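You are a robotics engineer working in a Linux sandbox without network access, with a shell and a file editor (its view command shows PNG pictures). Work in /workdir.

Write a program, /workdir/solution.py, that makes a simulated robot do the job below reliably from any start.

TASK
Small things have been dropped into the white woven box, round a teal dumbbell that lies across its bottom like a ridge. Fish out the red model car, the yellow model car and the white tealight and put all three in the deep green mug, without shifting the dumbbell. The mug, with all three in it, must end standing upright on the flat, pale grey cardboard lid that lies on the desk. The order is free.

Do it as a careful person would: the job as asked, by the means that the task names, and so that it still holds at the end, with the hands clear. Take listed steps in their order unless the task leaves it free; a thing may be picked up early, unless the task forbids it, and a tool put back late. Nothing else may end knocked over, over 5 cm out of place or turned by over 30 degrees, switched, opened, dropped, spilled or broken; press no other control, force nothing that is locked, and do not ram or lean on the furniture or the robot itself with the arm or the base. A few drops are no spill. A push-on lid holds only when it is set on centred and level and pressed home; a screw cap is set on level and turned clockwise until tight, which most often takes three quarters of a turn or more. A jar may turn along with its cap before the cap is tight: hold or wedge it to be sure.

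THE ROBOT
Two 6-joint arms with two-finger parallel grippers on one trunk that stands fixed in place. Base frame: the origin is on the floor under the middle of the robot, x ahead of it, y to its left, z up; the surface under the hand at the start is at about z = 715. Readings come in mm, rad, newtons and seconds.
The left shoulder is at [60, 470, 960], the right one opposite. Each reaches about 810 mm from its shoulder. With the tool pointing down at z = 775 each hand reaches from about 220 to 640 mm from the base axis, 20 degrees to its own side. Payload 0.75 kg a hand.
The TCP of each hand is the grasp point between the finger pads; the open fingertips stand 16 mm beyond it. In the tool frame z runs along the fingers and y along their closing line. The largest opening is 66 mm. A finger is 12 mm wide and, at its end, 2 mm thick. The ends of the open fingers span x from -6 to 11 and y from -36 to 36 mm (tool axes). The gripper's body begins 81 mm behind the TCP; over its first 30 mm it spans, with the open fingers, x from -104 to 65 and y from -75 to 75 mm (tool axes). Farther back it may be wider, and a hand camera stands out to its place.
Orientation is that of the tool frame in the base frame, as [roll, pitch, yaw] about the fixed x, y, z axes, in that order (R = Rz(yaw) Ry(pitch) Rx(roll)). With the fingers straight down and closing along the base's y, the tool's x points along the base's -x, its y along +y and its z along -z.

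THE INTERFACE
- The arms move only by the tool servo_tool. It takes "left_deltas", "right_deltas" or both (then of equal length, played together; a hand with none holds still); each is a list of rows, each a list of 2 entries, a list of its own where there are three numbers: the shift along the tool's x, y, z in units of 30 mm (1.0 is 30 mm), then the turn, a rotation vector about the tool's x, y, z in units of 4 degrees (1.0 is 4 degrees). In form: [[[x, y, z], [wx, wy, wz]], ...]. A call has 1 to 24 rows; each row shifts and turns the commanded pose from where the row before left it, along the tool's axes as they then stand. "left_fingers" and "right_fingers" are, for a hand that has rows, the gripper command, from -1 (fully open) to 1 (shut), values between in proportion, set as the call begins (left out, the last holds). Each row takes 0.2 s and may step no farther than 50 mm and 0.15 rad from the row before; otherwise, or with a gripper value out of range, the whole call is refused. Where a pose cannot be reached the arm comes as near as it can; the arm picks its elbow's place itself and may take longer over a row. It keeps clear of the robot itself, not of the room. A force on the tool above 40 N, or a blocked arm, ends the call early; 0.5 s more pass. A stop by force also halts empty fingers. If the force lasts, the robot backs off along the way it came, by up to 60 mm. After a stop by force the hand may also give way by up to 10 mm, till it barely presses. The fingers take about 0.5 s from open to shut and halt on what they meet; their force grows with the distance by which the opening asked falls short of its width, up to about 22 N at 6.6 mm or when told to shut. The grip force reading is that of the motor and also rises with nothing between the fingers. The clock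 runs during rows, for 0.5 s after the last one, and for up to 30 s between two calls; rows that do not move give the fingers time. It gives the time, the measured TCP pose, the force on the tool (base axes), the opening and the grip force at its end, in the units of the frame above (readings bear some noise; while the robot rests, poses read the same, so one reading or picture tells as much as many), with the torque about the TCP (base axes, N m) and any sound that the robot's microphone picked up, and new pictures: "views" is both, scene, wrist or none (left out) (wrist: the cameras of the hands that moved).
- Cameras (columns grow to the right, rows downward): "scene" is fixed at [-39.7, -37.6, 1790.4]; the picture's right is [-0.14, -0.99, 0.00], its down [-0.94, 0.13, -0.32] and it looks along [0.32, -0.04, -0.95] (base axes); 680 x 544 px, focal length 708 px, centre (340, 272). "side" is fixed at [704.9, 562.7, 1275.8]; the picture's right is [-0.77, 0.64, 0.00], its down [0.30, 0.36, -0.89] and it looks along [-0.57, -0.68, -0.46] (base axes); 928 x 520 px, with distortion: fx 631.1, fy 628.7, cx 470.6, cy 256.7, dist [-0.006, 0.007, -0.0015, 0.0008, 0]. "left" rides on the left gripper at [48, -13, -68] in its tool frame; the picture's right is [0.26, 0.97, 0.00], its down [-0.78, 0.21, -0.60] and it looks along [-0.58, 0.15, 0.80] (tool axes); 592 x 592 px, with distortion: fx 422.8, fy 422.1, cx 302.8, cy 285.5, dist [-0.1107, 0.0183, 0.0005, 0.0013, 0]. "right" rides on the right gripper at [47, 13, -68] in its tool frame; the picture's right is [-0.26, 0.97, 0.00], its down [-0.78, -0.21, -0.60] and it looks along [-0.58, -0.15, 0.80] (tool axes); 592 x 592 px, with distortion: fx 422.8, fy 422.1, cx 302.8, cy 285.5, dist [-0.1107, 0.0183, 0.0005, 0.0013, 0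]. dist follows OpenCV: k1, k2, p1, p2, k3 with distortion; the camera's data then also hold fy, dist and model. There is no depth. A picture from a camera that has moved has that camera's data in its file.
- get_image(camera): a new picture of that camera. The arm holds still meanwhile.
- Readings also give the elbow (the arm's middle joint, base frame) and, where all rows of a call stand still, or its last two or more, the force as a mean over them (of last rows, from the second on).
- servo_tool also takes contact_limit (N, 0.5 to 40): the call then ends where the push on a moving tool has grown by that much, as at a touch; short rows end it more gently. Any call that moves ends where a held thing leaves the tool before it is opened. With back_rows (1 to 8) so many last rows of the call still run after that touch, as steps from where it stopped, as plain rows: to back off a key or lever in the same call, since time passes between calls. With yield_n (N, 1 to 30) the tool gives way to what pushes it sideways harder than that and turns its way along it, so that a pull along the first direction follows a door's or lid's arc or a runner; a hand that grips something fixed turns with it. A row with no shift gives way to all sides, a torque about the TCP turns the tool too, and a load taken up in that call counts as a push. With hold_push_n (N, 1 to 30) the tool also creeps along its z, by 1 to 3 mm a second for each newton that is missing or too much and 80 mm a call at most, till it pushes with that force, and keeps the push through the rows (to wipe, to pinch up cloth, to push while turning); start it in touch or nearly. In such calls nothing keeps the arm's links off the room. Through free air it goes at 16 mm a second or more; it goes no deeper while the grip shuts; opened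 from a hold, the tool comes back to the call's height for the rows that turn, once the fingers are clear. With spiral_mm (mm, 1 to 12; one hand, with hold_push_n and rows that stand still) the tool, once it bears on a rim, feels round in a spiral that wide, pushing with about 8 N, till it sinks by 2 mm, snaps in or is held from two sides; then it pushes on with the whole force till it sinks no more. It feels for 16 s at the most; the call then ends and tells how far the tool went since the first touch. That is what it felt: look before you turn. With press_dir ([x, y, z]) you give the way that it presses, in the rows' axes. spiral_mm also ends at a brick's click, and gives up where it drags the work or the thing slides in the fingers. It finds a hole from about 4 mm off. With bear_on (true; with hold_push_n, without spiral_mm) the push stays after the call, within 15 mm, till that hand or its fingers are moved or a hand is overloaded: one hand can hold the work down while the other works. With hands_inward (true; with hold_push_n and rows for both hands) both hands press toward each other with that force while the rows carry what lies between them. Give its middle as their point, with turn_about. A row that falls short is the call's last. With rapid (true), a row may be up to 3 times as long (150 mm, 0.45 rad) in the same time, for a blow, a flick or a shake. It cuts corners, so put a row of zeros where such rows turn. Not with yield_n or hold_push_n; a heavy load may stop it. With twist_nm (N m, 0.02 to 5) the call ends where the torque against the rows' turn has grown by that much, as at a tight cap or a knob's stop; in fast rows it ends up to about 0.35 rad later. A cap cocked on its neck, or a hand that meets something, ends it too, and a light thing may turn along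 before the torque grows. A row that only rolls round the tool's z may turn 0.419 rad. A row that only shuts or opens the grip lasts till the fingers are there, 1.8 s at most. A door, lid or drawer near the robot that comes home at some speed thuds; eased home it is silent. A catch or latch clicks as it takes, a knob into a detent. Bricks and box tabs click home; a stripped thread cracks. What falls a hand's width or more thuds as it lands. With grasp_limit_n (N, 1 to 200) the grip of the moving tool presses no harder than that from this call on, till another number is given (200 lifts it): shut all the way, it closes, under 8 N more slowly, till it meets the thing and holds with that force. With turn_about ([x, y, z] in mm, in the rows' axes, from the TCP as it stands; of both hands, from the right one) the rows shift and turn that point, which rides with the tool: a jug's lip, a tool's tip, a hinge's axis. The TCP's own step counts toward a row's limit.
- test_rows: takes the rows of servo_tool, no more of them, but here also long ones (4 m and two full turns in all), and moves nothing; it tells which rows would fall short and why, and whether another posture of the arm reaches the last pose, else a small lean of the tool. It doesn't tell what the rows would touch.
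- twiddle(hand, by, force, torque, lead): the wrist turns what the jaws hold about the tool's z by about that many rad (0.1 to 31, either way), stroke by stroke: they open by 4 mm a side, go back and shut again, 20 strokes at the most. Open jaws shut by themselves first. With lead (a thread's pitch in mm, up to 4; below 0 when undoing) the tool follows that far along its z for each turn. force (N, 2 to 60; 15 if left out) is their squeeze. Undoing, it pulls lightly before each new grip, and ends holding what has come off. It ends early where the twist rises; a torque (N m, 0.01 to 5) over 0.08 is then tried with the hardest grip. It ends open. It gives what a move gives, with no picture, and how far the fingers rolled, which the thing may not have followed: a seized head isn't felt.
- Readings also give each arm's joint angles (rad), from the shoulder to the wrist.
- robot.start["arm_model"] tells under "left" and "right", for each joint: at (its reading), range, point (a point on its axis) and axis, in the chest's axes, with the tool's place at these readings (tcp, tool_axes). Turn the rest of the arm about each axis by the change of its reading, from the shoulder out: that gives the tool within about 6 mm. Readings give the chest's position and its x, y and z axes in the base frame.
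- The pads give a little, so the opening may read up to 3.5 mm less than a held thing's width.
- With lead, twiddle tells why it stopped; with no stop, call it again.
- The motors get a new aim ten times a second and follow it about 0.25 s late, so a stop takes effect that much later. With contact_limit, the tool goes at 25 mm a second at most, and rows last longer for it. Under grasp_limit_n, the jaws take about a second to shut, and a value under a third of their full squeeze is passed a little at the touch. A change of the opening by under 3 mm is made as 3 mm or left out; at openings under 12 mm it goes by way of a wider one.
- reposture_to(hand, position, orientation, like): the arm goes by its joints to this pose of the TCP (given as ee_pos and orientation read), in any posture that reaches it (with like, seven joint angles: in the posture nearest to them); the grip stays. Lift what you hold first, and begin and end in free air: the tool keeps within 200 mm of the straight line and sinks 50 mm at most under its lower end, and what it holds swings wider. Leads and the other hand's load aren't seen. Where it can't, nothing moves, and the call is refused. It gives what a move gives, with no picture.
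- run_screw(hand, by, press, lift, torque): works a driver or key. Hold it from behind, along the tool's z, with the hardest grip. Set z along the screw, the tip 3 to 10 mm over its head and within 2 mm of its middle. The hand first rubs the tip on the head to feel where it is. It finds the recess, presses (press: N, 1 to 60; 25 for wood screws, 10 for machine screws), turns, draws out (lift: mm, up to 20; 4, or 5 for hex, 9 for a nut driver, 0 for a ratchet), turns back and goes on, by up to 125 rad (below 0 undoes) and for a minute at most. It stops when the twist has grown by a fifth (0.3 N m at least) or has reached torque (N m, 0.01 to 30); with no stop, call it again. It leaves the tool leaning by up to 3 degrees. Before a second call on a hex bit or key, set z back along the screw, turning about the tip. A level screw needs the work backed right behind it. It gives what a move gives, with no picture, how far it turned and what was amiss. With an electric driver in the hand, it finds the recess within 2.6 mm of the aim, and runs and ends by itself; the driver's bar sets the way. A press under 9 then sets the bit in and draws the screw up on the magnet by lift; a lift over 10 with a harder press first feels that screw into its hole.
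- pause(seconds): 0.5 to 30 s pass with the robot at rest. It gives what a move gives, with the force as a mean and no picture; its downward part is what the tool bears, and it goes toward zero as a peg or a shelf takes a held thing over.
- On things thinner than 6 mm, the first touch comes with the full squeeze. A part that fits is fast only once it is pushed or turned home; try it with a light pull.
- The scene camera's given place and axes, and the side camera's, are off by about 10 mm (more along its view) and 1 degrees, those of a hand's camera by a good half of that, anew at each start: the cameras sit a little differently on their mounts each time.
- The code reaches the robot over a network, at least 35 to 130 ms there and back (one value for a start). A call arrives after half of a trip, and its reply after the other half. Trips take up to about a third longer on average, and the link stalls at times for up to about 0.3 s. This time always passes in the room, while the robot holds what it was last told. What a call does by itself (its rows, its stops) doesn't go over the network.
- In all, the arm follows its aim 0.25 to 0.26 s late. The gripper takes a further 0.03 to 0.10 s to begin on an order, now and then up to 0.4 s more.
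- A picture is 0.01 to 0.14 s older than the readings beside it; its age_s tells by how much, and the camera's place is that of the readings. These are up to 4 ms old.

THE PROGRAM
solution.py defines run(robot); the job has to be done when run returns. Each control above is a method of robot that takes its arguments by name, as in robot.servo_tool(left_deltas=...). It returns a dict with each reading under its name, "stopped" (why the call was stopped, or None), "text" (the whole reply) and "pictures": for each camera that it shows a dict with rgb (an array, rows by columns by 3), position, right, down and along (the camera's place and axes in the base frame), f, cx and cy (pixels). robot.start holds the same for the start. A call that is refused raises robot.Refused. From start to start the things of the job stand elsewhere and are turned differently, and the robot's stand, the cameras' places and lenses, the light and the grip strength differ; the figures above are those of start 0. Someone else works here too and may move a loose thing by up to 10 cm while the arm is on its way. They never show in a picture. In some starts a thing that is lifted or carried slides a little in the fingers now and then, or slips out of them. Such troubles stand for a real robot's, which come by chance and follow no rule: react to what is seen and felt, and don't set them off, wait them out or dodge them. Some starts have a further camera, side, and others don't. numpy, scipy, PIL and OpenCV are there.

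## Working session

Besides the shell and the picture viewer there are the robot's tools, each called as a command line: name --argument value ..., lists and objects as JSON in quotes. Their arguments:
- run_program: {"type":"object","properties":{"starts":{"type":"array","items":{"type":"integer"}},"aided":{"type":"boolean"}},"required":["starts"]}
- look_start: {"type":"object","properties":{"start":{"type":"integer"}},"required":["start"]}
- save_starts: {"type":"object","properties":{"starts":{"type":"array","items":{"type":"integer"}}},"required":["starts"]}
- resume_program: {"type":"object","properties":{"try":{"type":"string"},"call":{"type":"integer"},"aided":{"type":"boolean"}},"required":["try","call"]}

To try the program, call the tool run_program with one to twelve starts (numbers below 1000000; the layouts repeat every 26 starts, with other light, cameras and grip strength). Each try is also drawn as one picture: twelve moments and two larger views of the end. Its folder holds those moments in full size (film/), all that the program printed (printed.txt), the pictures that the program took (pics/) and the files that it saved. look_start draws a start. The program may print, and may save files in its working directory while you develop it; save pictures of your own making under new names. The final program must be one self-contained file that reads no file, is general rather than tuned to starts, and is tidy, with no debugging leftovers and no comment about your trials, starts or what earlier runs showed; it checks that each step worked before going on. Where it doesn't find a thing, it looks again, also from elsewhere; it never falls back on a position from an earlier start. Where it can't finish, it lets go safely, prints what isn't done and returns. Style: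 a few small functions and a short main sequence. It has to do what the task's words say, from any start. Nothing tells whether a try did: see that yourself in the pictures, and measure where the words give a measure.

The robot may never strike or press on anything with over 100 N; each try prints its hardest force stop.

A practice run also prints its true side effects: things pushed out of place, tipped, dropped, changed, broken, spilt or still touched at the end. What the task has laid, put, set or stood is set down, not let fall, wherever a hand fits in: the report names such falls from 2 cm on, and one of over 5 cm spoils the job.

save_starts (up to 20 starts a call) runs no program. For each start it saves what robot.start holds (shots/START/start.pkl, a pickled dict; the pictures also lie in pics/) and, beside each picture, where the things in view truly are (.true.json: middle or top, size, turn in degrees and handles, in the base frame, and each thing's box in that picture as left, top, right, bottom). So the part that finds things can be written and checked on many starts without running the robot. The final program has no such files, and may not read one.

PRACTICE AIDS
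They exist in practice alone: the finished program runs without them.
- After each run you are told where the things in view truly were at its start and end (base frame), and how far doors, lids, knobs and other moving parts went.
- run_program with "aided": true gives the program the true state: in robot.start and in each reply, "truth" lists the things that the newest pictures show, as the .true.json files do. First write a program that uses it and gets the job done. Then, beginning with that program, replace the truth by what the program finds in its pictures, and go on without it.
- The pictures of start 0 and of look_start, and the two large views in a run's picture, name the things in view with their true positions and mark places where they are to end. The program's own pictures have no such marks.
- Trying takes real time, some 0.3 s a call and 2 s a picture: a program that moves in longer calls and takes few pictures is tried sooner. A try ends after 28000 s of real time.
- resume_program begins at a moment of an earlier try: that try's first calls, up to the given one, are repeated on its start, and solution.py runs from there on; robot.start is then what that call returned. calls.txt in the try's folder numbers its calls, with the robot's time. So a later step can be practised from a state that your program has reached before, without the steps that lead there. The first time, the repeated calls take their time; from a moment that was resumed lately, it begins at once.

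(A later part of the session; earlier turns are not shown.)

View /workdir/tmp/o.png

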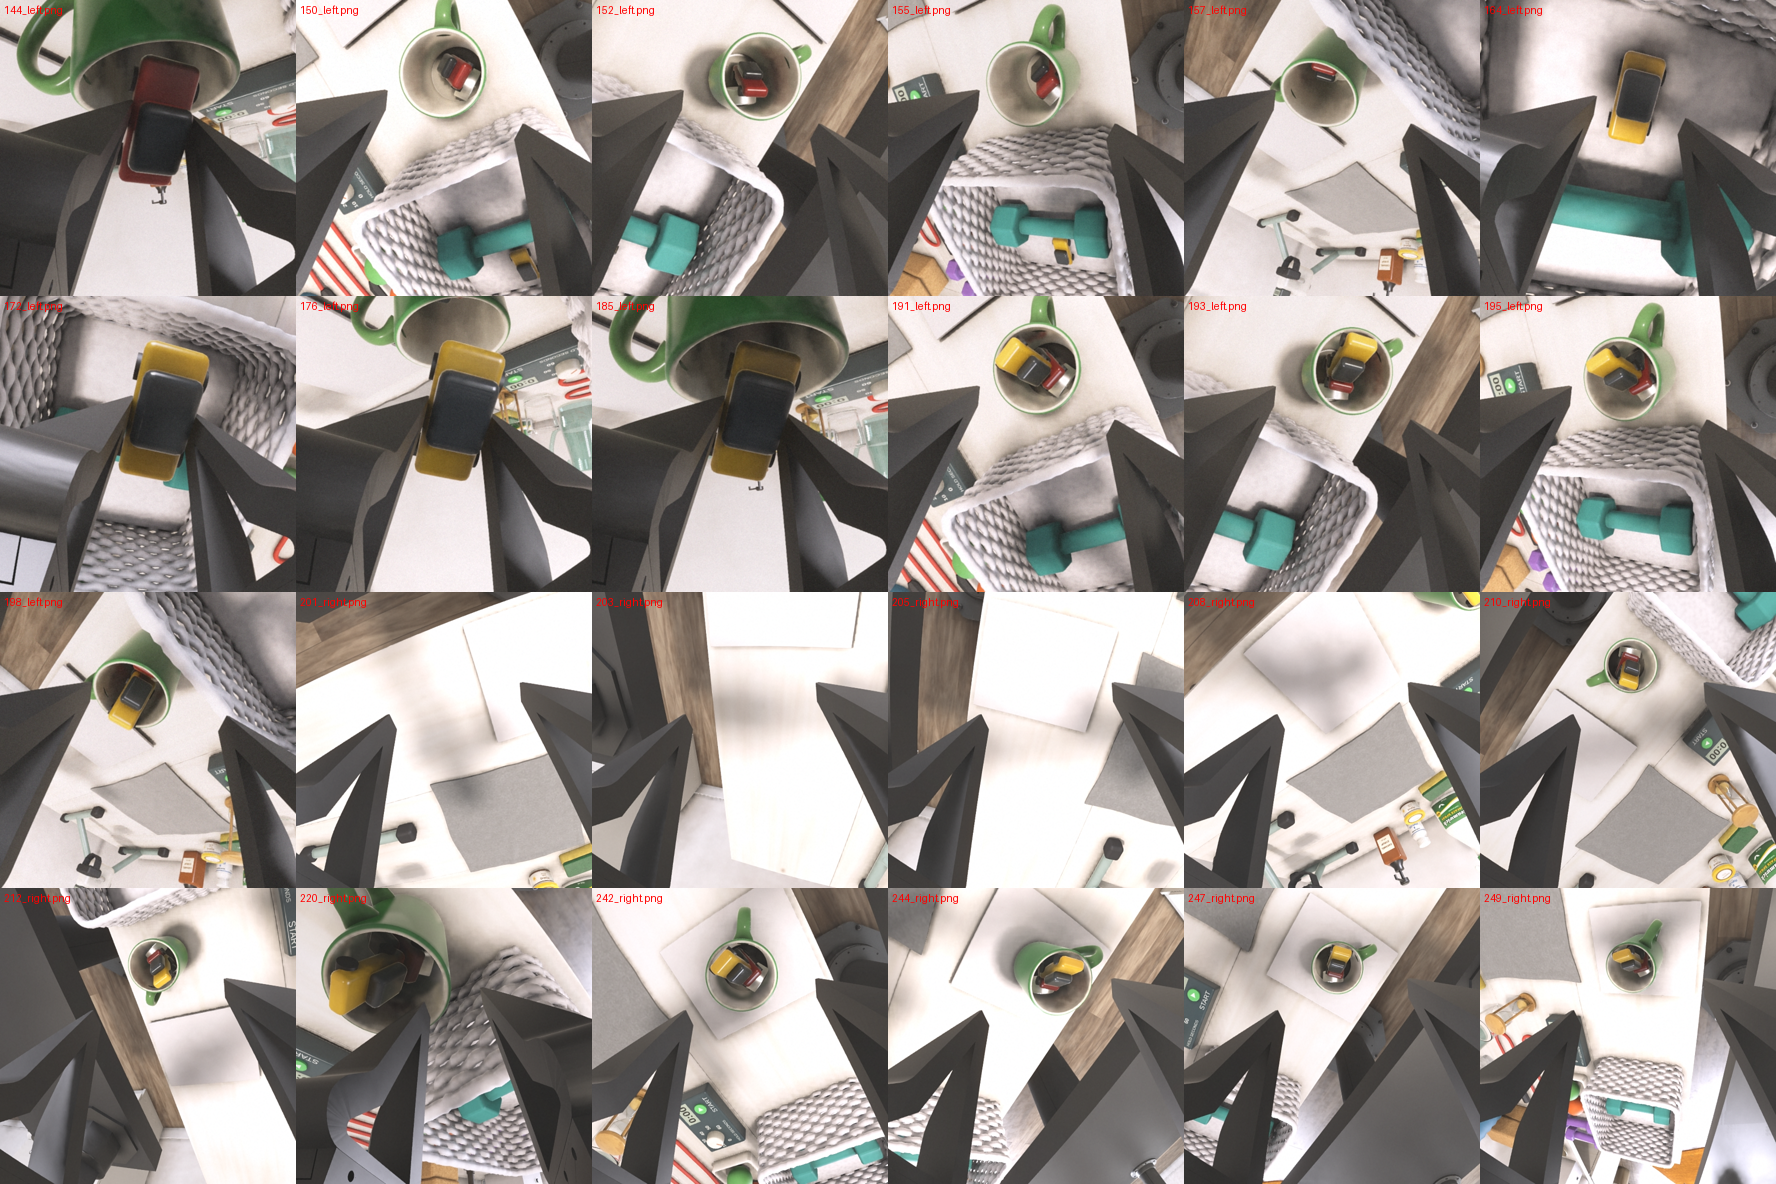

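run_program --starts '[10011,10012,10013,10014,10015,10016,10017,10018,10019,10020,10022,10024]'

```text
start 10011: the program ran to its end; ended at 343 s after 198 calls; force stops 0; side effects: none; picture: runs/023_start10011/film.png
truly, at the start (base frame, mm): model car middle [330.0, 230.0, 738.0], turned -90.0 degrees; mug middle [300.0, -102.0, 762.0], turned 122.0 degrees; model car middle [290.0, 70.0, 738.0], turned -90.0 degrees; tealight middle [370.0, 70.0, 731.0], turned -90.0 degrees; box lid middle [274.0, -300.0, 721.0], turned 174.0 degrees; dumbbell middle [330.0, 150.0, 756.0], turned 0.0 degrees; woven box middle [330.0, 150.0, 782.0], turned -90.0 degrees; model car rear wheels middle [290.0, 89.0, 729.0], turned to -0.0 degrees (shut 0.0, open 360.0); model car front wheels middle [290.0, 51.0, 729.0], turned to -0.0 degrees (shut 0.0, open 360.0); model car front wheels middle [330.0, 211.0, 729.0], turned to -0.0 degrees (shut 0.0, open 360.0); model car rear wheels middle [330.0, 249.0, 729.0], turned to -0.0 degrees (shut 0.0, open 360.0); start key middle [507.0, -95.0, 751.0], slid to -0.0 (shut 0.0, open 2.0); timer dial middle [524.0, -16.0, 759.0], turned to 0.0 degrees (shut 0.0, open 270.0); massage ball middle [560.0, 140.0, 752.0], turned -90.0 degrees; stretch timer middle [520.0, -50.0, 733.0], turned -90.0 degrees; massage ball middle [560.0, 220.0, 752.0], turned -90.0 degrees
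truly, at the end (base frame, mm): model car middle [274.0, -298.0, 789.0], turned -58.0 degrees; mug middle [265.0, -283.0, 775.0], turned 123.0 degrees; model car middle [274.0, -297.0, 764.0], turned 122.0 degrees; tealight middle [285.0, -308.0, 743.0], turned -71.0 degrees; box lid middle [274.0, -300.0, 721.0], turned 174.0 degrees; dumbbell middle [330.0, 150.0, 756.0], turned 0.0 degrees; model car front wheels middle [286.0, -315.0, 783.0], turned to 9.2 degrees (shut 0.0, open 360.0); model car rear wheels middle [285.0, -315.0, 761.0], turned to 9.5 degrees (shut 0.0, open 360.0); model car rear wheels middle [266.0, -283.0, 777.0], turned to -80.7 degrees (shut 0.0, open 360.0); model car front wheels middle [266.0, -284.0, 750.0], turned to 451.8 degrees (shut 0.0, open 360.0); left pedal middle [620.0, -638.0, 896.0], turned to -0.0 degrees (shut 0.0, open 360.0); woven box middle [330.0, 150.0, 782.0], turned -90.0 degrees; face cloth middle [611.0, -371.0, 718.0], its own corners [[456.0, -213.0, 718.0], [453.0, -515.0, 718.0], [757.0, -523.0, 718.0], [759.0, -221.0, 718.0]], 100% lying open; massage ball middle [560.0, 220.0, 752.0], turned -90.0 degrees
truly, parts that move: model car rear wheels turns from 0 (shut) to 360 (open) degrees: -0 at the start, -0 to -0 on the way, 0 at the end; model car front wheels turns from 0 (shut) to 360 (open) degrees: -0 at the start, -0 to -0 on the way, 0 at the end; model car front wheels turns from 0 (shut) to 360 (open) degrees: -0 at the start, -0 to -0 on the way, 0 at the end; model car rear wheels turns from 0 (shut) to 360 (open) degrees: -0 at the start, -0 to -0 on the way, 0 at the end; start key slides from 0 (shut) to 2 (open) mm: -0 at the start, -0 to -0 on the way, -0 at the end; timer dial turns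 from 0 (shut) to 270 (open) degrees: 0 at the start, 0 to 0 on the way, 0 at the end; model car rear wheels turns from 0 (shut) to 360 (open) degrees: -0 at the start, -0 to 9.8 on the way, 1.7 at the end; model car front wheels turns from 0 (shut) to 360 (open) degrees: -0 at the start, -0 to 9.5 on the way, 9.5 at the end

start 10012: the program ran to its end; ended at 374 s after 216 calls; force stops 0; side effects: none; picture: runs/023_start10012/film.png
truly, at the start (base frame, mm): model car middle [380.0, 230.0, 738.0], turned -90.0 degrees; mug middle [355.0, -79.0, 762.0], turned 150.0 degrees; model car middle [340.0, 70.0, 738.0], turned -90.0 degrees; tealight middle [420.0, 70.0, 731.0], turned -90.0 degrees; box lid middle [385.0, -249.0, 721.0], turned 88.0 degrees; dumbbell middle [380.0, 150.0, 756.0], turned 0.0 degrees; woven box middle [380.0, 150.0, 782.0], turned -90.0 degrees; model car rear wheels middle [340.0, 89.0, 729.0], turned to -0.0 degrees (shut 0.0, open 360.0); model car front wheels middle [340.0, 51.0, 729.0], turned to -0.0 degrees (shut 0.0, open 360.0); model car front wheels middle [380.0, 211.0, 729.0], turned to -0.0 degrees (shut 0.0, open 360.0); start key middle [557.0, -95.0, 751.0], slid to -0.0 (shut 0.0, open 2.0); model car rear wheels middle [380.0, 249.0, 729.0], turned to -0.0 degrees (shut 0.0, open 360.0); stretch timer middle [570.0, -50.0, 733.0], turned -90.0 degrees; timer dial middle [575.0, -15.0, 759.0], turned to 0.0 degrees (shut 0.0, open 270.0); massage ball middle [610.0, 140.0, 752.0], turned -90.0 degrees; hourglass middle [685.0, -155.0, 777.0], turned -90.0 degrees
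truly, at the end (base frame, mm): model car middle [380.0, -249.0, 793.0], turned -29.0 degrees; mug middle [369.0, -242.0, 775.0], turned 149.0 degrees; model car middle [378.0, -252.0, 764.0], turned 135.0 degrees; tealight middle [398.0, -254.0, 743.0], turned -88.0 degrees; box lid middle [385.0, -249.0, 721.0], turned 88.0 degrees; dumbbell middle [380.0, 150.0, 756.0], turned 0.0 degrees; model car front wheels middle [398.0, -259.0, 795.0], turned to 153.5 degrees (shut 0.0, open 360.0); model car rear wheels middle [395.0, -264.0, 767.0], turned to 5.0 degrees (shut 0.0, open 360.0); model car rear wheels middle [370.0, -244.0, 775.0], turned to -168.2 degrees (shut 0.0, open 360.0); woven box middle [380.0, 150.0, 782.0], turned -90.0 degrees; left pedal middle [670.0, -638.0, 896.0], turned to -0.0 degrees (shut 0.0, open 360.0); dumbbell middle [630.0, 450.0, 741.0], turned -6.0 degrees; dumbbell middle [640.0, 350.0, 741.0], turned 5.0 degrees
truly, parts that move: model car rear wheels turns from 0 (shut) to 360 (open) degrees: -0 at the start, -0.3 to -0 on the way, -0.3 at the end; model car front wheels turns from 0 (shut) to 360 (open) degrees: -0 at the start, -0.3 to -0 on the way, -0.3 at the end; model car front wheels turns from 0 (shut) to 360 (open) degrees: -0 at the start, -2.4 to -0 on the way, -2.4 at the end; start key slides from 0 (shut) to 2 (open) mm: -0 at the start, -0 to -0 on the way, -0 at the end; model car rear wheels turns from 0 (shut) to 360 (open) degrees: -0 at the start, -0.3 to -0 on the way, -0.3 at the end; timer dial turns from 0 (shut) to 270 (open) degrees: 0 at the start, 0 to 0 on the way, 0 at the end; model car rear wheels turns from 0 (shut) to 360 (open) degrees: -0 at the start, -4.7 to -0 on the way, -4.7 at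 the end; model car front wheels turns from 0 (shut) to 360 (open) degrees: -0 at the start, -0 to 153.5 on the way, 153.5 at the end

start 10013: the program ran to its end; ended at 372 s after 226 calls; force stops 0; side effects: none; picture: runs/023_start10013/film.png
truly, at the start (base frame, mm): model car middle [380.0, 230.0, 738.0], turned -90.0 degrees; mug middle [369.0, -99.0, 762.0], turned 173.0 degrees; model car middle [340.0, 70.0, 738.0], turned -90.0 degrees; tealight middle [420.0, 70.0, 731.0], turned -90.0 degrees; box lid middle [374.0, -371.0, 721.0], turned 103.0 degrees; dumbbell middle [380.0, 150.0, 756.0], turned 0.0 degrees; woven box middle [380.0, 150.0, 782.0], turned -90.0 degrees; model car front wheels middle [340.0, 51.0, 729.0], turned to -0.0 degrees (shut 0.0, open 360.0); model car rear wheels middle [340.0, 89.0, 729.0], turned to -0.0 degrees (shut 0.0, open 360.0); model car front wheels middle [380.0, 211.0, 729.0], turned to -0.0 degrees (shut 0.0, open 360.0); model car rear wheels middle [380.0, 249.0, 729.0], turned to -0.0 degrees (shut 0.0, open 360.0); start key middle [557.0, -95.0, 751.0], slid to -0.0 (shut 0.0, open 2.0); timer dial middle [574.0, -16.0, 759.0], turned to 0.0 degrees (shut 0.0, open 270.0)
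truly, at the end (base frame, mm): model car middle [371.0, -374.0, 789.0], turned -29.0 degrees; mug middle [354.0, -372.0, 775.0], turned 176.0 degrees; model car middle [371.0, -373.0, 764.0], turned 151.0 degrees; tealight middle [386.0, -377.0, 743.0], turned -98.0 degrees; box lid middle [374.0, -371.0, 721.0], turned 103.0 degrees; dumbbell middle [380.0, 150.0, 756.0], turned 0.0 degrees; model car front wheels middle [389.0, -383.0, 784.0], turned to -11.1 degrees (shut 0.0, open 360.0); model car rear wheels middle [356.0, -365.0, 777.0], turned to -36.5 degrees (shut 0.0, open 360.0); model car rear wheels middle [389.0, -383.0, 761.0], turned to 6.7 degrees (shut 0.0, open 360.0); model car front wheels middle [357.0, -365.0, 750.0], turned to 123.1 degrees (shut 0.0, open 360.0); woven box middle [380.0, 150.0, 782.0], turned -90.0 degrees; left pedal middle [670.0, -638.0, 896.0], turned to -0.0 degrees (shut 0.0, open 360.0); dumbbell middle [630.0, 450.0, 741.0], turned -6.0 degrees; dumbbell middle [640.0, 350.0, 741.0], turned 5.0 degrees
truly, parts that move: model car front wheels turns from 0 (shut) to 360 (open) degrees: -0 at the start, -0 to -0 on the way, -0 at the end; model car rear wheels turns from 0 (shut) to 360 (open) degrees: -0 at the start, -0 to -0 on the way, -0 at the end; model car front wheels turns from 0 (shut) to 360 (open) degrees: -0 at the start, -0 to -0 on the way, -0 at the end; model car rear wheels turns from 0 (shut) to 360 (open) degrees: -0 at the start, -0 to -0 on the way, -0 at the end; start key slides from 0 (shut) to 2 (open) mm: -0 at the start, -0 to -0 on the way, -0 at the end; timer dial turns from 0 (shut) to 270 (open) degrees: 0 at the start, 0 to 0 on the way, 0 at the end; model car rear wheels turns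 from 0 (shut) to 360 (open) degrees: -0 at the start, -0 to 5.9 on the way, 5.1 at the end; model car front wheels turns from 0 (shut) to 360 (open) degrees: -0 at the start, -6.1 to -0 on the way, -6.1 at the end

start 10014: the program ran to its end; ended at 368 s after 212 calls; force stops 0; side effects: none; picture: runs/023_start10014/film.png
truly, at the start (base frame, mm): model car middle [380.0, 230.0, 738.0], turned -90.0 degrees; mug middle [320.0, -162.0, 762.0], turned -91.0 degrees; model car middle [340.0, 70.0, 738.0], turned -90.0 degrees; tealight middle [420.0, 70.0, 731.0], turned -90.0 degrees; box lid middle [364.0, -353.0, 721.0], turned 94.0 degrees; dumbbell middle [380.0, 150.0, 756.0], turned 0.0 degrees; woven box middle [380.0, 150.0, 782.0], turned -90.0 degrees; start key middle [557.0, -95.0, 751.0], slid to -0.0 (shut 0.0, open 2.0); model car rear wheels middle [340.0, 89.0, 729.0], turned to -0.0 degrees (shut 0.0, open 360.0); model car front wheels middle [340.0, 51.0, 729.0], turned to -0.0 degrees (shut 0.0, open 360.0); timer dial middle [575.0, -15.0, 759.0], turned to 0.0 degrees (shut 0.0, open 270.0); stretch timer middle [570.0, -50.0, 733.0], turned -90.0 degrees; model car front wheels middle [380.0, 211.0, 729.0], turned to -0.0 degrees (shut 0.0, open 360.0); model car rear wheels middle [380.0, 249.0, 729.0], turned to -0.0 degrees (shut 0.0, open 360.0); hourglass middle [685.0, -155.0, 777.0], turned -90.0 degrees
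truly, at the end (base frame, mm): model car middle [354.0, -336.0, 783.0], turned -104.0 degrees; mug middle [367.0, -367.0, 775.0], turned -89.0 degrees; model car middle [363.0, -363.0, 780.0], turned 24.0 degrees; tealight middle [366.0, -335.0, 743.0], turned -176.0 degrees; box lid middle [364.0, -353.0, 721.0], turned 94.0 degrees; dumbbell middle [380.0, 150.0, 756.0], turned 0.0 degrees; model car rear wheels middle [365.0, -367.0, 800.0], turned to -66.9 degrees (shut 0.0, open 360.0); model car front wheels middle [358.0, -345.0, 802.0], turned to 5.8 degrees (shut 0.0, open 360.0); model car front wheels middle [379.0, -361.0, 765.0], turned to 160.2 degrees (shut 0.0, open 360.0); woven box middle [380.0, 150.0, 782.0], turned -90.0 degrees; left pedal middle [670.0, -638.0, 896.0], turned to -0.0 degrees (shut 0.0, open 360.0)
truly, parts that move: start key slides from 0 (shut) to 2 (open) mm: -0 at the start, -0 to -0 on the way, -0 at the end; model car rear wheels turns from 0 (shut) to 360 (open) degrees: -0 at the start, -0 to -0 on the way, -0 at the end; model car front wheels turns from 0 (shut) to 360 (open) degrees: -0 at the start, -0 to -0 on the way, -0 at the end; timer dial turns from 0 (shut) to 270 (open) degrees: 0 at the start, 0 to 0 on the way, 0 at the end; model car front wheels turns from 0 (shut) to 360 (open) degrees: -0 at the start, -0 to -0 on the way, 0 at the end; model car rear wheels turns from 0 (shut) to 360 (open) degrees: -0 at the start, -0 to -0 on the way, 0 at the end; model car rear wheels turns from 0 (shut) to 360 (open) degrees: -0 at the start, -66.9 to 13.5 on the way, -66.9 at the end; model car front wheels turns from 0 (shut) to 360 (open) degrees: -0 at the start, -0 to 10.9 on the way, 10.9 at the end

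start 10015: the program ran to its end; ended at 371 s after 210 calls; force stops 0; side effects: none; picture: runs/023_start10015/film.png
truly, at the start (base frame, mm): model car middle [430.0, 280.0, 738.0], turned -90.0 degrees; mug middle [377.0, -32.0, 762.0], turned -62.0 degrees; model car middle [390.0, 120.0, 738.0], turned -90.0 degrees; tealight middle [470.0, 120.0, 731.0], turned -90.0 degrees; box lid middle [412.0, -284.0, 721.0], turned 154.0 degrees; dumbbell middle [430.0, 200.0, 756.0], turned 0.0 degrees; woven box middle [430.0, 200.0, 782.0], turned -90.0 degrees; model car rear wheels middle [390.0, 139.0, 729.0], turned to -0.0 degrees (shut 0.0, open 360.0); model car front wheels middle [390.0, 101.0, 729.0], turned to -0.0 degrees (shut 0.0, open 360.0); model car front wheels middle [430.0, 261.0, 729.0], turned to -0.0 degrees (shut 0.0, open 360.0); model car rear wheels middle [430.0, 299.0, 729.0], turned to -0.0 degrees (shut 0.0, open 360.0); timer dial middle [625.0, 34.0, 759.0], turned to 0.0 degrees (shut 0.0, open 270.0); massage ball middle [660.0, 190.0, 752.0], turned -90.0 degrees; start key middle [607.0, -45.0, 751.0], slid to -0.0 (shut 0.0, open 2.0); stretch timer middle [620.0, 0.0, 733.0], turned -90.0 degrees
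truly, at the end (base frame, mm): model car middle [408.0, -285.0, 795.0], turned 18.0 degrees; mug middle [417.0, -298.0, 775.0], turned -65.0 degrees; model car middle [408.0, -288.0, 765.0], turned -162.0 degrees; tealight middle [413.0, -268.0, 743.0], turned -65.0 degrees; box lid middle [412.0, -284.0, 721.0], turned 154.0 degrees; dumbbell middle [430.0, 200.0, 756.0], turned 0.0 degrees; model car rear wheels middle [394.0, -287.0, 780.0], turned to 10.8 degrees (shut 0.0, open 360.0); model car front wheels middle [427.0, -276.0, 795.0], turned to -11.0 degrees (shut 0.0, open 360.0); model car front wheels middle [395.0, -288.0, 748.0], turned to 130.2 degrees (shut 0.0, open 360.0); model car rear wheels middle [426.0, -278.0, 768.0], turned to 10.5 degrees (shut 0.0, open 360.0); woven box middle [430.0, 200.0, 782.0], turned -90.0 degrees
truly, parts that move: model car rear wheels turns from 0 (shut) to 360 (open) degrees: -0 at the start, -0 to -0 on the way, 0 at the end; model car front wheels turns from 0 (shut) to 360 (open) degrees: -0 at the start, -0 to -0 on the way, 0 at the end; model car front wheels turns from 0 (shut) to 360 (open) degrees: -0 at the start, -0 to -0 on the way, 0 at the end; model car rear wheels turns from 0 (shut) to 360 (open) degrees: -0 at the start, -0 to -0 on the way, 0 at the end; timer dial turns from 0 (shut) to 270 (open) degrees: 0 at the start, 0 to 0 on the way, 0 at the end; start key slides from 0 (shut) to 2 (open) mm: -0 at the start, -0 to -0 on the way, -0 at the end; model car front wheels turns from 0 (shut) to 360 (open) degrees: -0 at the start, -0 to -0 on the way, -0 at the end; left pedal turns from 0 (shut) to 360 (open) degrees: -0 at the start, -0 to -0 on the way, -0 at the end

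start 10016: the program ran to its end; ended at 356 s after 203 calls; force stops 0; side effects: none; picture: runs/023_start10016/film.png
truly, at the start (base frame, mm): model car middle [380.0, 180.0, 738.0], turned -90.0 degrees; mug middle [296.0, -134.0, 762.0], turned -68.0 degrees; model car middle [340.0, 20.0, 738.0], turned -90.0 degrees; tealight middle [420.0, 20.0, 731.0], turned -90.0 degrees; box lid middle [347.0, -413.0, 721.0], turned 90.0 degrees; dumbbell middle [380.0, 100.0, 756.0], turned 0.0 degrees; woven box middle [380.0, 100.0, 782.0], turned -90.0 degrees; model car rear wheels middle [340.0, 39.0, 729.0], turned to -0.0 degrees (shut 0.0, open 360.0); model car front wheels middle [340.0, 1.0, 729.0], turned to -0.0 degrees (shut 0.0, open 360.0); model car front wheels middle [380.0, 161.0, 729.0], turned to -0.0 degrees (shut 0.0, open 360.0); model car rear wheels middle [380.0, 199.0, 729.0], turned to -0.0 degrees (shut 0.0, open 360.0); timer dial middle [574.0, -66.0, 759.0], turned to 0.0 degrees (shut 0.0, open 270.0); massage ball middle [610.0, 90.0, 752.0], turned -90.0 degrees; massage ball middle [610.0, 170.0, 752.0], turned -90.0 degrees; stretch timer middle [570.0, -100.0, 733.0], turned -90.0 degrees; start key middle [557.0, -145.0, 751.0], slid to -0.0 (shut 0.0, open 2.0)
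truly, at the end (base frame, mm): model car middle [351.0, -413.0, 794.0], turned -8.0 degrees; mug middle [359.0, -430.0, 775.0], turned -69.0 degrees; model car middle [354.0, -414.0, 766.0], turned -175.0 degrees; tealight middle [353.0, -426.0, 743.0], turned -72.0 degrees; box lid middle [347.0, -413.0, 721.0], turned 90.0 degrees; dumbbell middle [380.0, 100.0, 756.0], turned 0.0 degrees; model car front wheels middle [372.0, -416.0, 792.0], turned to -31.2 degrees (shut 0.0, open 360.0); model car rear wheels middle [336.0, -411.0, 780.0], turned to -105.0 degrees (shut 0.0, open 360.0); model car rear wheels middle [369.0, -412.0, 781.0], turned to -54.0 degrees (shut 0.0, open 360.0); dumbbell middle [630.0, 400.0, 741.0], turned -6.0 degrees; left pedal middle [670.0, -688.0, 896.0], turned to -0.0 degrees (shut 0.0, open 360.0); woven box middle [380.0, 100.0, 782.0], turned -90.0 degrees
truly, parts that move: model car rear wheels turns from 0 (shut) to 360 (open) degrees: -0 at the start, -0 to -0 on the way, 0 at the end; model car front wheels turns from 0 (shut) to 360 (open) degrees: -0 at the start, -0 to -0 on the way, 0 at the end; model car front wheels turns from 0 (shut) to 360 (open) degrees: -0 at the start, -0 to -0 on the way, 0 at the end; model car rear wheels turns from 0 (shut) to 360 (open) degrees: -0 at the start, -0 to -0 on the way, 0 at the end; timer dial turns from 0 (shut) to 270 (open) degrees: 0 at the start, 0 to 0 on the way, 0 at the end; start key slides from 0 (shut) to 2 (open) mm: -0 at the start, -0 to -0 on the way, -0 at the end; model car rear wheels turns from 0 (shut) to 360 (open) degrees: -0 at the start, -0 to -0 on the way, -0 at the end; model car front wheels turns from 0 (shut) to 360 (open) degrees: -0 at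 the start, -31.2 to 0.4 on the way, -31.2 at the end

start 10017: the program ran to its end; ended at 392 s after 214 calls; force stops 0; side effects: none; picture: runs/023_start10017/film.png
truly, at the start (base frame, mm): model car middle [380.0, 180.0, 738.0], turned -90.0 degrees; mug middle [396.0, -146.0, 762.0], turned 39.0 degrees; model car middle [340.0, 20.0, 738.0], turned -90.0 degrees; tealight middle [420.0, 20.0, 731.0], turned -90.0 degrees; box lid middle [358.0, -377.0, 721.0], turned -145.0 degrees; dumbbell middle [380.0, 100.0, 756.0], turned 0.0 degrees; woven box middle [380.0, 100.0, 782.0], turned -90.0 degrees; model car rear wheels middle [340.0, 39.0, 729.0], turned to -0.0 degrees (shut 0.0, open 360.0); model car front wheels middle [340.0, 1.0, 729.0], turned to -0.0 degrees (shut 0.0, open 360.0); start key middle [557.0, -145.0, 751.0], slid to -0.0 (shut 0.0, open 2.0); model car front wheels middle [380.0, 161.0, 729.0], turned to -0.0 degrees (shut 0.0, open 360.0); model car rear wheels middle [380.0, 199.0, 729.0], turned to -0.0 degrees (shut 0.0, open 360.0); timer dial middle [574.0, -66.0, 759.0], turned to 0.0 degrees (shut 0.0, open 270.0); stretch timer middle [570.0, -100.0, 733.0], turned -90.0 degrees; hourglass middle [685.0, -205.0, 777.0], turned -90.0 degrees
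truly, at the end (base frame, mm): model car middle [357.0, -380.0, 801.0], turned -53.0 degrees; mug middle [371.0, -369.0, 775.0], turned 35.0 degrees; model car middle [355.0, -379.0, 763.0], turned -94.0 degrees; tealight middle [348.0, -381.0, 743.0], turned -124.0 degrees; box lid middle [358.0, -377.0, 721.0], turned -145.0 degrees; dumbbell middle [380.0, 100.0, 756.0], turned 0.0 degrees; model car front wheels middle [369.0, -396.0, 806.0], turned to 93.6 degrees (shut 0.0, open 360.0); model car rear wheels middle [351.0, -372.0, 783.0], turned to 3.6 degrees (shut 0.0, open 360.0); model car front wheels middle [354.0, -398.0, 772.0], turned to 16.8 degrees (shut 0.0, open 360.0); model car rear wheels middle [357.0, -360.0, 772.0], turned to 21.7 degrees (shut 0.0, open 360.0); dumbbell middle [630.0, 400.0, 741.0], turned -6.0 degrees; left pedal middle [670.0, -688.0, 896.0], turned to -0.0 degrees (shut 0.0, open 360.0)
truly, parts that move: model car rear wheels turns from 0 (shut) to 360 (open) degrees: -0 at the start, -0 to -0 on the way, 0 at the end; model car front wheels turns from 0 (shut) to 360 (open) degrees: -0 at the start, -0 to -0 on the way, 0 at the end; start key slides from 0 (shut) to 2 (open) mm: -0 at the start, -0 to -0 on the way, -0 at the end; model car front wheels turns from 0 (shut) to 360 (open) degrees: -0 at the start, -0 to -0 on the way, 0 at the end; model car rear wheels turns from 0 (shut) to 360 (open) degrees: -0 at the start, -0 to -0 on the way, 0 at the end; timer dial turns from 0 (shut) to 270 (open) degrees: 0 at the start, 0 to 0 on the way, 0 at the end; model car rear wheels turns from 0 (shut) to 360 (open) degrees: -0 at the start, -0 to 23 on the way, 23 at the end; model car front wheels turns from 0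 (shut) to 360 (open) degrees: -0 at the start, -0 to 4 on the way, 4 at the end

start 10018: the program ran to its end; ended at 387 s after 216 calls; force stops 0; side effects: none; picture: runs/023_start10018/film.png
truly, at the start (base frame, mm): model car middle [430.0, 230.0, 738.0], turned -90.0 degrees; mug middle [349.0, -132.0, 762.0], turned -76.0 degrees; model car middle [390.0, 70.0, 738.0], turned -90.0 degrees; tealight middle [470.0, 70.0, 731.0], turned -90.0 degrees; box lid middle [413.0, -311.0, 721.0], turned 85.0 degrees; dumbbell middle [430.0, 150.0, 756.0], turned 0.0 degrees; woven box middle [430.0, 150.0, 782.0], turned -90.0 degrees; model car rear wheels middle [390.0, 89.0, 729.0], turned to -0.0 degrees (shut 0.0, open 360.0); model car front wheels middle [390.0, 51.0, 729.0], turned to -0.0 degrees (shut 0.0, open 360.0); model car front wheels middle [430.0, 211.0, 729.0], turned to -0.0 degrees (shut 0.0, open 360.0); model car rear wheels middle [430.0, 249.0, 729.0], turned to -0.0 degrees (shut 0.0, open 360.0); start key middle [607.0, -95.0, 751.0], slid to -0.0 (shut 0.0, open 2.0); timer dial middle [625.0, -15.0, 759.0], turned to 0.0 degrees (shut 0.0, open 270.0); stretch timer middle [620.0, -50.0, 733.0], turned -90.0 degrees
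truly, at the end (base frame, mm): model car middle [413.0, -309.0, 790.0], turned -56.0 degrees; mug middle [419.0, -328.0, 775.0], turned -74.0 degrees; model car middle [413.0, -310.0, 764.0], turned 131.0 degrees; tealight middle [422.0, -323.0, 743.0], turned -63.0 degrees; box lid middle [413.0, -311.0, 721.0], turned 85.0 degrees; dumbbell middle [430.0, 150.0, 756.0], turned 0.0 degrees; model car front wheels middle [425.0, -327.0, 787.0], turned to -1.1 degrees (shut 0.0, open 360.0); model car rear wheels middle [404.0, -296.0, 777.0], turned to -37.9 degrees (shut 0.0, open 360.0); model car rear wheels middle [427.0, -325.0, 761.0], turned to 15.0 degrees (shut 0.0, open 360.0); model car front wheels middle [403.0, -298.0, 750.0], turned to 215.4 degrees (shut 0.0, open 360.0); woven box middle [430.0, 150.0, 782.0], turned -90.0 degrees
truly, parts that move: model car rear wheels turns from 0 (shut) to 360 (open) degrees: -0 at the start, -0 to -0 on the way, 0 at the end; model car front wheels turns from 0 (shut) to 360 (open) degrees: -0 at the start, -0 to -0 on the way, 0 at the end; model car front wheels turns from 0 (shut) to 360 (open) degrees: -0 at the start, -0 to -0 on the way, 0 at the end; model car rear wheels turns from 0 (shut) to 360 (open) degrees: -0 at the start, -0 to -0 on the way, 0 at the end; start key slides from 0 (shut) to 2 (open) mm: -0 at the start, -0 to -0 on the way, -0 at the end; timer dial turns from 0 (shut) to 270 (open) degrees: 0 at the start, 0 to 0 on the way, 0 at the end; model car rear wheels turns from 0 (shut) to 360 (open) degrees: -0 at the start, -0 to 15 on the way, 4.8 at the end; model car front wheels turns from 0 (shut) to 360 (open) degrees: -0 at the start, -1.1 to 215.4 on the way, -1.1 at the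 end

start 10019: the program ran to its end; ended at 367 s after 215 calls; force stops 0; side effects: none; picture: runs/023_start10019/film.png
truly, at the start (base frame, mm): model car middle [380.0, 280.0, 738.0], turned -90.0 degrees; mug middle [410.0, -52.0, 762.0], turned -65.0 degrees; model car middle [340.0, 120.0, 738.0], turned -90.0 degrees; tealight middle [420.0, 120.0, 731.0], turned -90.0 degrees; box lid middle [369.0, -302.0, 721.0], turned -27.0 degrees; dumbbell middle [380.0, 200.0, 756.0], turned 0.0 degrees; woven box middle [380.0, 200.0, 782.0], turned -90.0 degrees; start key middle [557.0, -45.0, 751.0], slid to -0.0 (shut 0.0, open 2.0); model car rear wheels middle [340.0, 139.0, 729.0], turned to -0.0 degrees (shut 0.0, open 360.0); model car front wheels middle [340.0, 101.0, 729.0], turned to -0.0 degrees (shut 0.0, open 360.0); model car front wheels middle [380.0, 261.0, 729.0], turned to -0.0 degrees (shut 0.0, open 360.0); model car rear wheels middle [380.0, 299.0, 729.0], turned to -0.0 degrees (shut 0.0, open 360.0); timer dial middle [575.0, 35.0, 759.0], turned to 0.0 degrees (shut 0.0, open 270.0); stretch timer middle [570.0, 0.0, 733.0], turned -90.0 degrees; hourglass middle [685.0, -105.0, 777.0], turned -90.0 degrees
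truly, at the end (base frame, mm): model car middle [383.0, -290.0, 783.0], turned 10.0 degrees; mug middle [376.0, -312.0, 775.0], turned -65.0 degrees; model car middle [360.0, -309.0, 783.0], turned 136.0 degrees; tealight middle [368.0, -298.0, 743.0], turned -82.0 degrees; box lid middle [369.0, -302.0, 721.0], turned -27.0 degrees; dumbbell middle [380.0, 200.0, 756.0], turned 0.0 degrees; model car rear wheels middle [355.0, -301.0, 802.0], turned to 4.3 degrees (shut 0.0, open 360.0); model car front wheels middle [375.0, -294.0, 802.0], turned to -31.4 degrees (shut 0.0, open 360.0); model car front wheels middle [355.0, -301.0, 764.0], turned to 1.7 degrees (shut 0.0, open 360.0); model car rear wheels middle [375.0, -294.0, 764.0], turned to 5.0 degrees (shut 0.0, open 360.0); woven box middle [380.0, 200.0, 782.0], turned -90.0 degrees; left pedal middle [670.0, -588.0, 896.0], turned to -0.0 degrees (shut 0.0, open 360.0); dumbbell middle [630.0, 500.0, 741.0], turned -6.0 degrees; dumbbell middle [640.0, 400.0, 741.0], turned 5.0 degrees; massage ball middle [610.0, 270.0, 752.0], turned -90.0 degrees
truly, parts that move: start key slides from 0 (shut) to 2 (open) mm: -0 at the start, -0 to -0 on the way, -0 at the end; model car rear wheels turns from 0 (shut) to 360 (open) degrees: -0 at the start, -0 to -0 on the way, -0 at the end; model car front wheels turns from 0 (shut) to 360 (open) degrees: -0 at the start, -0 to -0 on the way, -0 at the end; model car front wheels turns from 0 (shut) to 360 (open) degrees: -0 at the start, -0 to -0 on the way, 0 at the end; model car rear wheels turns from 0 (shut) to 360 (open) degrees: -0 at the start, -0 to -0 on the way, 0 at the end; timer dial turns from 0 (shut) to 270 (open) degrees: 0 at the start, 0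 to 0 on the way, 0 at the end; model car front wheels turns from 0 (shut) to 360 (open) degrees: -0 at the start, -26.8 to -0 on the way, -26.8 at the end; left pedal turns from 0 (shut) to 360 (open) degrees: -0 at the start, -0 to -0 on the way, -0 at the end

start 10020: the program ran to its end; ended at 581 s after 299 calls; force stops 0; side effects: none; picture: runs/023_start10020/film.png
truly, at the start (base frame, mm): model car middle [380.0, 230.0, 738.0], turned -90.0 degrees; mug middle [306.0, -180.0, 762.0], turned -86.0 degrees; model car middle [340.0, 70.0, 738.0], turned -90.0 degrees; tealight middle [420.0, 70.0, 731.0], turned -90.0 degrees; box lid middle [335.0, -391.0, 721.0], turned -75.0 degrees; dumbbell middle [380.0, 150.0, 756.0], turned 0.0 degrees; woven box middle [380.0, 150.0, 782.0], turned -90.0 degrees; model car front wheels middle [340.0, 51.0, 729.0], turned to -0.0 degrees (shut 0.0, open 360.0); model car rear wheels middle [340.0, 89.0, 729.0], turned to -0.0 degrees (shut 0.0, open 360.0); model car front wheels middle [380.0, 211.0, 729.0], turned to -0.0 degrees (shut 0.0, open 360.0); model car rear wheels middle [380.0, 249.0, 729.0], turned to -0.0 degrees (shut 0.0, open 360.0); timer dial middle [574.0, -16.0, 759.0], turned to 0.0 degrees (shut 0.0, open 270.0); start key middle [557.0, -95.0, 751.0], slid to -0.0 (shut 0.0, open 2.0); stretch timer middle [570.0, -50.0, 733.0], turned -90.0 degrees; massage ball middle [610.0, 140.0, 752.0], turned -90.0 degrees; massage ball middle [610.0, 220.0, 752.0], turned -90.0 degrees
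truly, at the end (base frame, mm): model car middle [341.0, -392.0, 787.0], turned -124.0 degrees; mug middle [335.0, -408.0, 775.0], turned -89.0 degrees; model car middle [320.0, -377.0, 766.0], turned -32.0 degrees; tealight middle [347.0, -400.0, 754.0], turned -140.0 degrees; box lid middle [335.0, -391.0, 721.0], turned -75.0 degrees; dumbbell middle [380.0, 150.0, 756.0], turned 0.0 degrees; model car front wheels middle [324.0, -403.0, 786.0], turned to -52.7 degrees (shut 0.0, open 360.0); model car rear wheels middle [327.0, -382.0, 785.0], turned to 98.6 degrees (shut 0.0, open 360.0); model car rear wheels middle [345.0, -372.0, 783.0], turned to -189.1 degrees (shut 0.0, open 360.0); model car front wheels middle [329.0, -383.0, 747.0], turned to -7.6 degrees (shut 0.0, open 360.0); woven box middle [380.0, 150.0, 782.0], turned -90.0 degrees; left pedal middle [670.0, -638.0, 896.0], turned to -0.0 degrees (shut 0.0, open 360.0); dumbbell middle [640.0, 350.0, 741.0], turned 5.0 degrees
truly, parts that move: model car front wheels turns from 0 (shut) to 360 (open) degrees: -0 at the start, -0 to -0 on the way, -0 at the end; model car rear wheels turns from 0 (shut) to 360 (open) degrees: -0 at the start, -0 to -0 on the way, -0 at the end; model car front wheels turns from 0 (shut) to 360 (open) degrees: -0 at the start, -0 to -0 on the way, 0 at the end; model car rear wheels turns from 0 (shut) to 360 (open) degrees: -0 at the start, -0 to -0 on the way, 0 at the end; timer dial turns from 0 (shut) to 270 (open) degrees: 0 at the start, 0 to 0 on the way, 0 at the end; start key slides from 0 (shut) to 2 (open) mm: -0 at the start, -0 to -0 on the way, -0 at the end; model car rear wheels turns from 0 (shut) to 360 (open) degrees: -0 at the start, -150.2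 to 89.1 on the way, -150.2 at the end; model car front wheels turns from 0 (shut) to 360 (open) degrees: -0 at the start, -66.3 to -0 on the way, -52.7 at the end

start 10022: the program ran to its end; ended at 349 s after 208 calls; force stops 0; side effects: none; picture: runs/023_start10022/film.png
truly, at the start (base frame, mm): model car middle [330.0, 230.0, 738.0], turned -90.0 degrees; mug middle [358.0, -107.0, 762.0], turned 12.0 degrees; model car middle [290.0, 70.0, 738.0], turned -90.0 degrees; tealight middle [370.0, 70.0, 731.0], turned -90.0 degrees; box lid middle [315.0, -416.0, 721.0], turned 118.0 degrees; dumbbell middle [330.0, 150.0, 756.0], turned 0.0 degrees; woven box middle [330.0, 150.0, 782.0], turned -90.0 degrees; model car rear wheels middle [290.0, 89.0, 729.0], turned to -0.0 degrees (shut 0.0, open 360.0); model car front wheels middle [290.0, 51.0, 729.0], turned to -0.0 degrees (shut 0.0, open 360.0); model car front wheels middle [330.0, 211.0, 729.0], turned to -0.0 degrees (shut 0.0, open 360.0); model car rear wheels middle [330.0, 249.0, 729.0], turned to -0.0 degrees (shut 0.0, open 360.0); timer dial middle [524.0, -16.0, 759.0], turned to 0.0 degrees (shut 0.0, open 270.0); massage ball middle [560.0, 140.0, 752.0], turned -90.0 degrees; stretch timer middle [520.0, -50.0, 733.0], turned -90.0 degrees; start key middle [507.0, -95.0, 751.0], slid to -0.0 (shut 0.0, open 2.0); massage ball middle [560.0, 220.0, 752.0], turned -90.0 degrees
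truly, at the end (base frame, mm): model car middle [315.0, -409.0, 792.0], turned -47.0 degrees; mug middle [330.0, -413.0, 775.0], turned 10.0 degrees; model car middle [304.0, -421.0, 767.0], turned 133.0 degrees; tealight middle [328.0, -413.0, 755.0], turned -36.0 degrees; box lid middle [315.0, -416.0, 721.0], turned 118.0 degrees; dumbbell middle [330.0, 150.0, 756.0], turned 0.0 degrees; model car front wheels middle [326.0, -427.0, 794.0], turned to -13.7 degrees (shut 0.0, open 360.0); model car rear wheels middle [303.0, -403.0, 776.0], turned to -40.4 degrees (shut 0.0, open 360.0); model car front wheels middle [300.0, -408.0, 751.0], turned to 326.9 degrees (shut 0.0, open 360.0); left pedal middle [620.0, -638.0, 896.0], turned to -0.0 degrees (shut 0.0, open 360.0); dumbbell middle [580.0, 450.0, 741.0], turned -6.0 degrees; woven box middle [330.0, 150.0, 782.0], turned -90.0 degrees; dumbbell middle [590.0, 350.0, 741.0], turned 5.0 degrees; face cloth middle [611.0, -371.0, 718.0], its own corners [[456.0, -213.0, 718.0], [453.0, -515.0, 718.0], [757.0, -523.0, 718.0], [759.0, -221.0, 718.0]], 100% lying open; massage ball middle [560.0, 220.0, 752.0], turned -90.0 degrees
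truly, parts that move: model car rear wheels turns from 0 (shut) to 360 (open) degrees: -0 at the start, -0.1 to -0 on the way, -0.1 at the end; model car front wheels turns from 0 (shut) to 360 (open) degrees: -0 at the start, -0.1 to -0 on the way, -0.1 at the end; model car front wheels turns from 0 (shut) to 360 (open) degrees: -0 at the start, -0.1 to -0 on the way, -0.1 at the end; model car rear wheels turns from 0 (shut) to 360 (open) degrees: -0 at the start, -0.1 to -0 on the way, -0.1 at the end; timer dial turns from 0 (shut) to 270 (open) degrees: 0 at the start, 0 to 0 on the way, 0 at the end; start key slides from 0 (shut) to 2 (open) mm: -0 at the start, -0 to -0 on the way, -0 at the end; model car rear wheels turns from 0 (shut) to 360 (open) degrees: -0 at the start, -40.4 to 62.2 on the way, -40.4 at the end; model car front wheels turns from 0 (shut) to 360 (open) degrees: -0 at the start, -6.5 to -0 on the way, -6.5 at the end

start 10024: the program ran to its end; ended at 453 s after 254 calls; force stops 0; side effects: none; picture: runs/023_start10024/film.png
truly, at the start (base frame, mm): model car middle [380.0, 280.0, 738.0], turned -90.0 degrees; mug middle [318.0, -16.0, 762.0], turned -175.0 degrees; model car middle [340.0, 120.0, 738.0], turned -90.0 degrees; tealight middle [420.0, 120.0, 731.0], turned -90.0 degrees; box lid middle [331.0, -236.0, 721.0], turned -5.0 degrees; dumbbell middle [380.0, 200.0, 756.0], turned 0.0 degrees; woven box middle [380.0, 200.0, 782.0], turned -90.0 degrees; model car rear wheels middle [340.0, 139.0, 729.0], turned to -0.0 degrees (shut 0.0, open 360.0); model car front wheels middle [340.0, 101.0, 729.0], turned to -0.0 degrees (shut 0.0, open 360.0); start key middle [557.0, -45.0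, 751.0], slid to -0.0 (shut 0.0, open 2.0); model car front wheels middle [380.0, 261.0, 729.0], turned to -0.0 degrees (shut 0.0, open 360.0); model car rear wheels middle [380.0, 299.0, 729.0], turned to -0.0 degrees (shut 0.0, open 360.0); timer dial middle [575.0, 34.0, 759.0], turned to 0.0 degrees (shut 0.0, open 270.0); stretch timer middle [570.0, 0.0, 733.0], turned -90.0 degrees; hourglass middle [685.0, -105.0, 777.0], turned -90.0 degrees; massage ball middle [610.0, 190.0, 752.0], turned -90.0 degrees
truly, at the end (base frame, mm): model car middle [335.0, -222.0, 787.0], turned 9.0 degrees; mug middle [323.0, -234.0, 775.0], turned 174.0 degrees; model car middle [340.0, -245.0, 766.0], turned -154.0 degrees; tealight middle [340.0, -222.0, 743.0], turned -121.0 degrees; box lid middle [331.0, -236.0, 721.0], turned -5.0 degrees; dumbbell middle [382.0, 199.0, 756.0], turned 1.0 degrees; model car front wheels middle [353.0, -226.0, 797.0], turned to -18.5 degrees (shut 0.0, open 360.0); model car rear wheels middle [328.0, -230.0, 769.0], turned to -48.5 degrees (shut 0.0, open 360.0); model car rear wheels middle [356.0, -232.0, 769.0], turned to 3.1 degrees (shut 0.0, open 360.0); model car front wheels middle [328.0, -246.0, 749.0], turned to 240.0 degrees (shut 0.0, open 360.0); woven box middle [382.0, 199.0, 782.0], turned -89.0 degrees; left pedal middle [670.0, -588.0, 896.0], turned to -0.0 degrees (shut 0.0, open 360.0); dumbbell middle [630.0, 500.0, 741.0], turned -6.0 degrees; dumbbell middle [640.0, 400.0, 741.0], turned 5.0 degrees; massage ball middle [610.0, 270.0, 752.0], turned -90.0 degrees
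truly, parts that move: model car rear wheels turns from 0 (shut) to 360 (open) degrees: -0 at the start, -0 to -0 on the way, 0 at the end; model car front wheels turns from 0 (shut) to 360 (open) degrees: -0 at the start, -0 to -0 on the way, 0 at the end; start key slides from 0 (shut) to 2 (open) mm: -0 at the start, -0 to -0 on the way, -0 at the end; model car front wheels turns from 0 (shut) to 360 (open) degrees: -0 at the start, -0 to -0 on the way, 0 at the end; model car rear wheels turns from 0 (shut) to 360 (open) degrees: -0 at the start, -0 to -0 on the way, 0 at the end; timer dial turns from 0 (shut) to 270 (open) degrees: 0 at the start, 0 to 0 on the way, 0 at the end; model car front wheels turns from 0 (shut) to 360 (open) degrees: -0 at the start, -5.8 to 238.3 on the way, 238.3 at the end; left pedal turns from 0 (shut) to 360 (open) degrees: -0 at the start, -0 to -0 on the way, -0 at the end
```

```bash
cd /workdir && for d in runs/023_start*; do echo "== $d: $(cat $d/printed.txt)"; done; cat > tmp/sheet.py <<'E'
import glob,sys
from PIL import Image, ImageDraw
d,lo,hi=sys.argv[1],int(sys.argv[2]),int(sys.argv[3])
fs=[f for f in sorted(glob.glob(d+'/pics/*.png')) if lo<=int(f.split('/')[-1][:3])<=hi]
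n=8;s=222
W=Image.new('RGB',(n*s,(len(fs)+n-1)//n*s))
for k,f in enumerate(fs):
    im=Image.open(f).convert('RGB').resize((s,s)); ImageDraw.Draw(im).text((4,4),f.split('/')[-1],fill=(255,0,0)); W.paste(im,(k%n*s,k//n*s))
W.save(sys.argv[4] if len(sys.argv)>4 else 'tmp/o.png')
E
python tmp/sheet.py runs/023_start10024 62 400 tmp/o.png
```

```text
== runs/023_start10011: 
== runs/023_start10012: 
== runs/023_start10013: 
== runs/023_start10014: 
== runs/023_start10015: 
== runs/023_start10016: 
== runs/023_start10017: 
== runs/023_start10018: 
== runs/023_start10019: 
== runs/023_start10020: 
== runs/023_start10022: 
== runs/023_start10024: 
```

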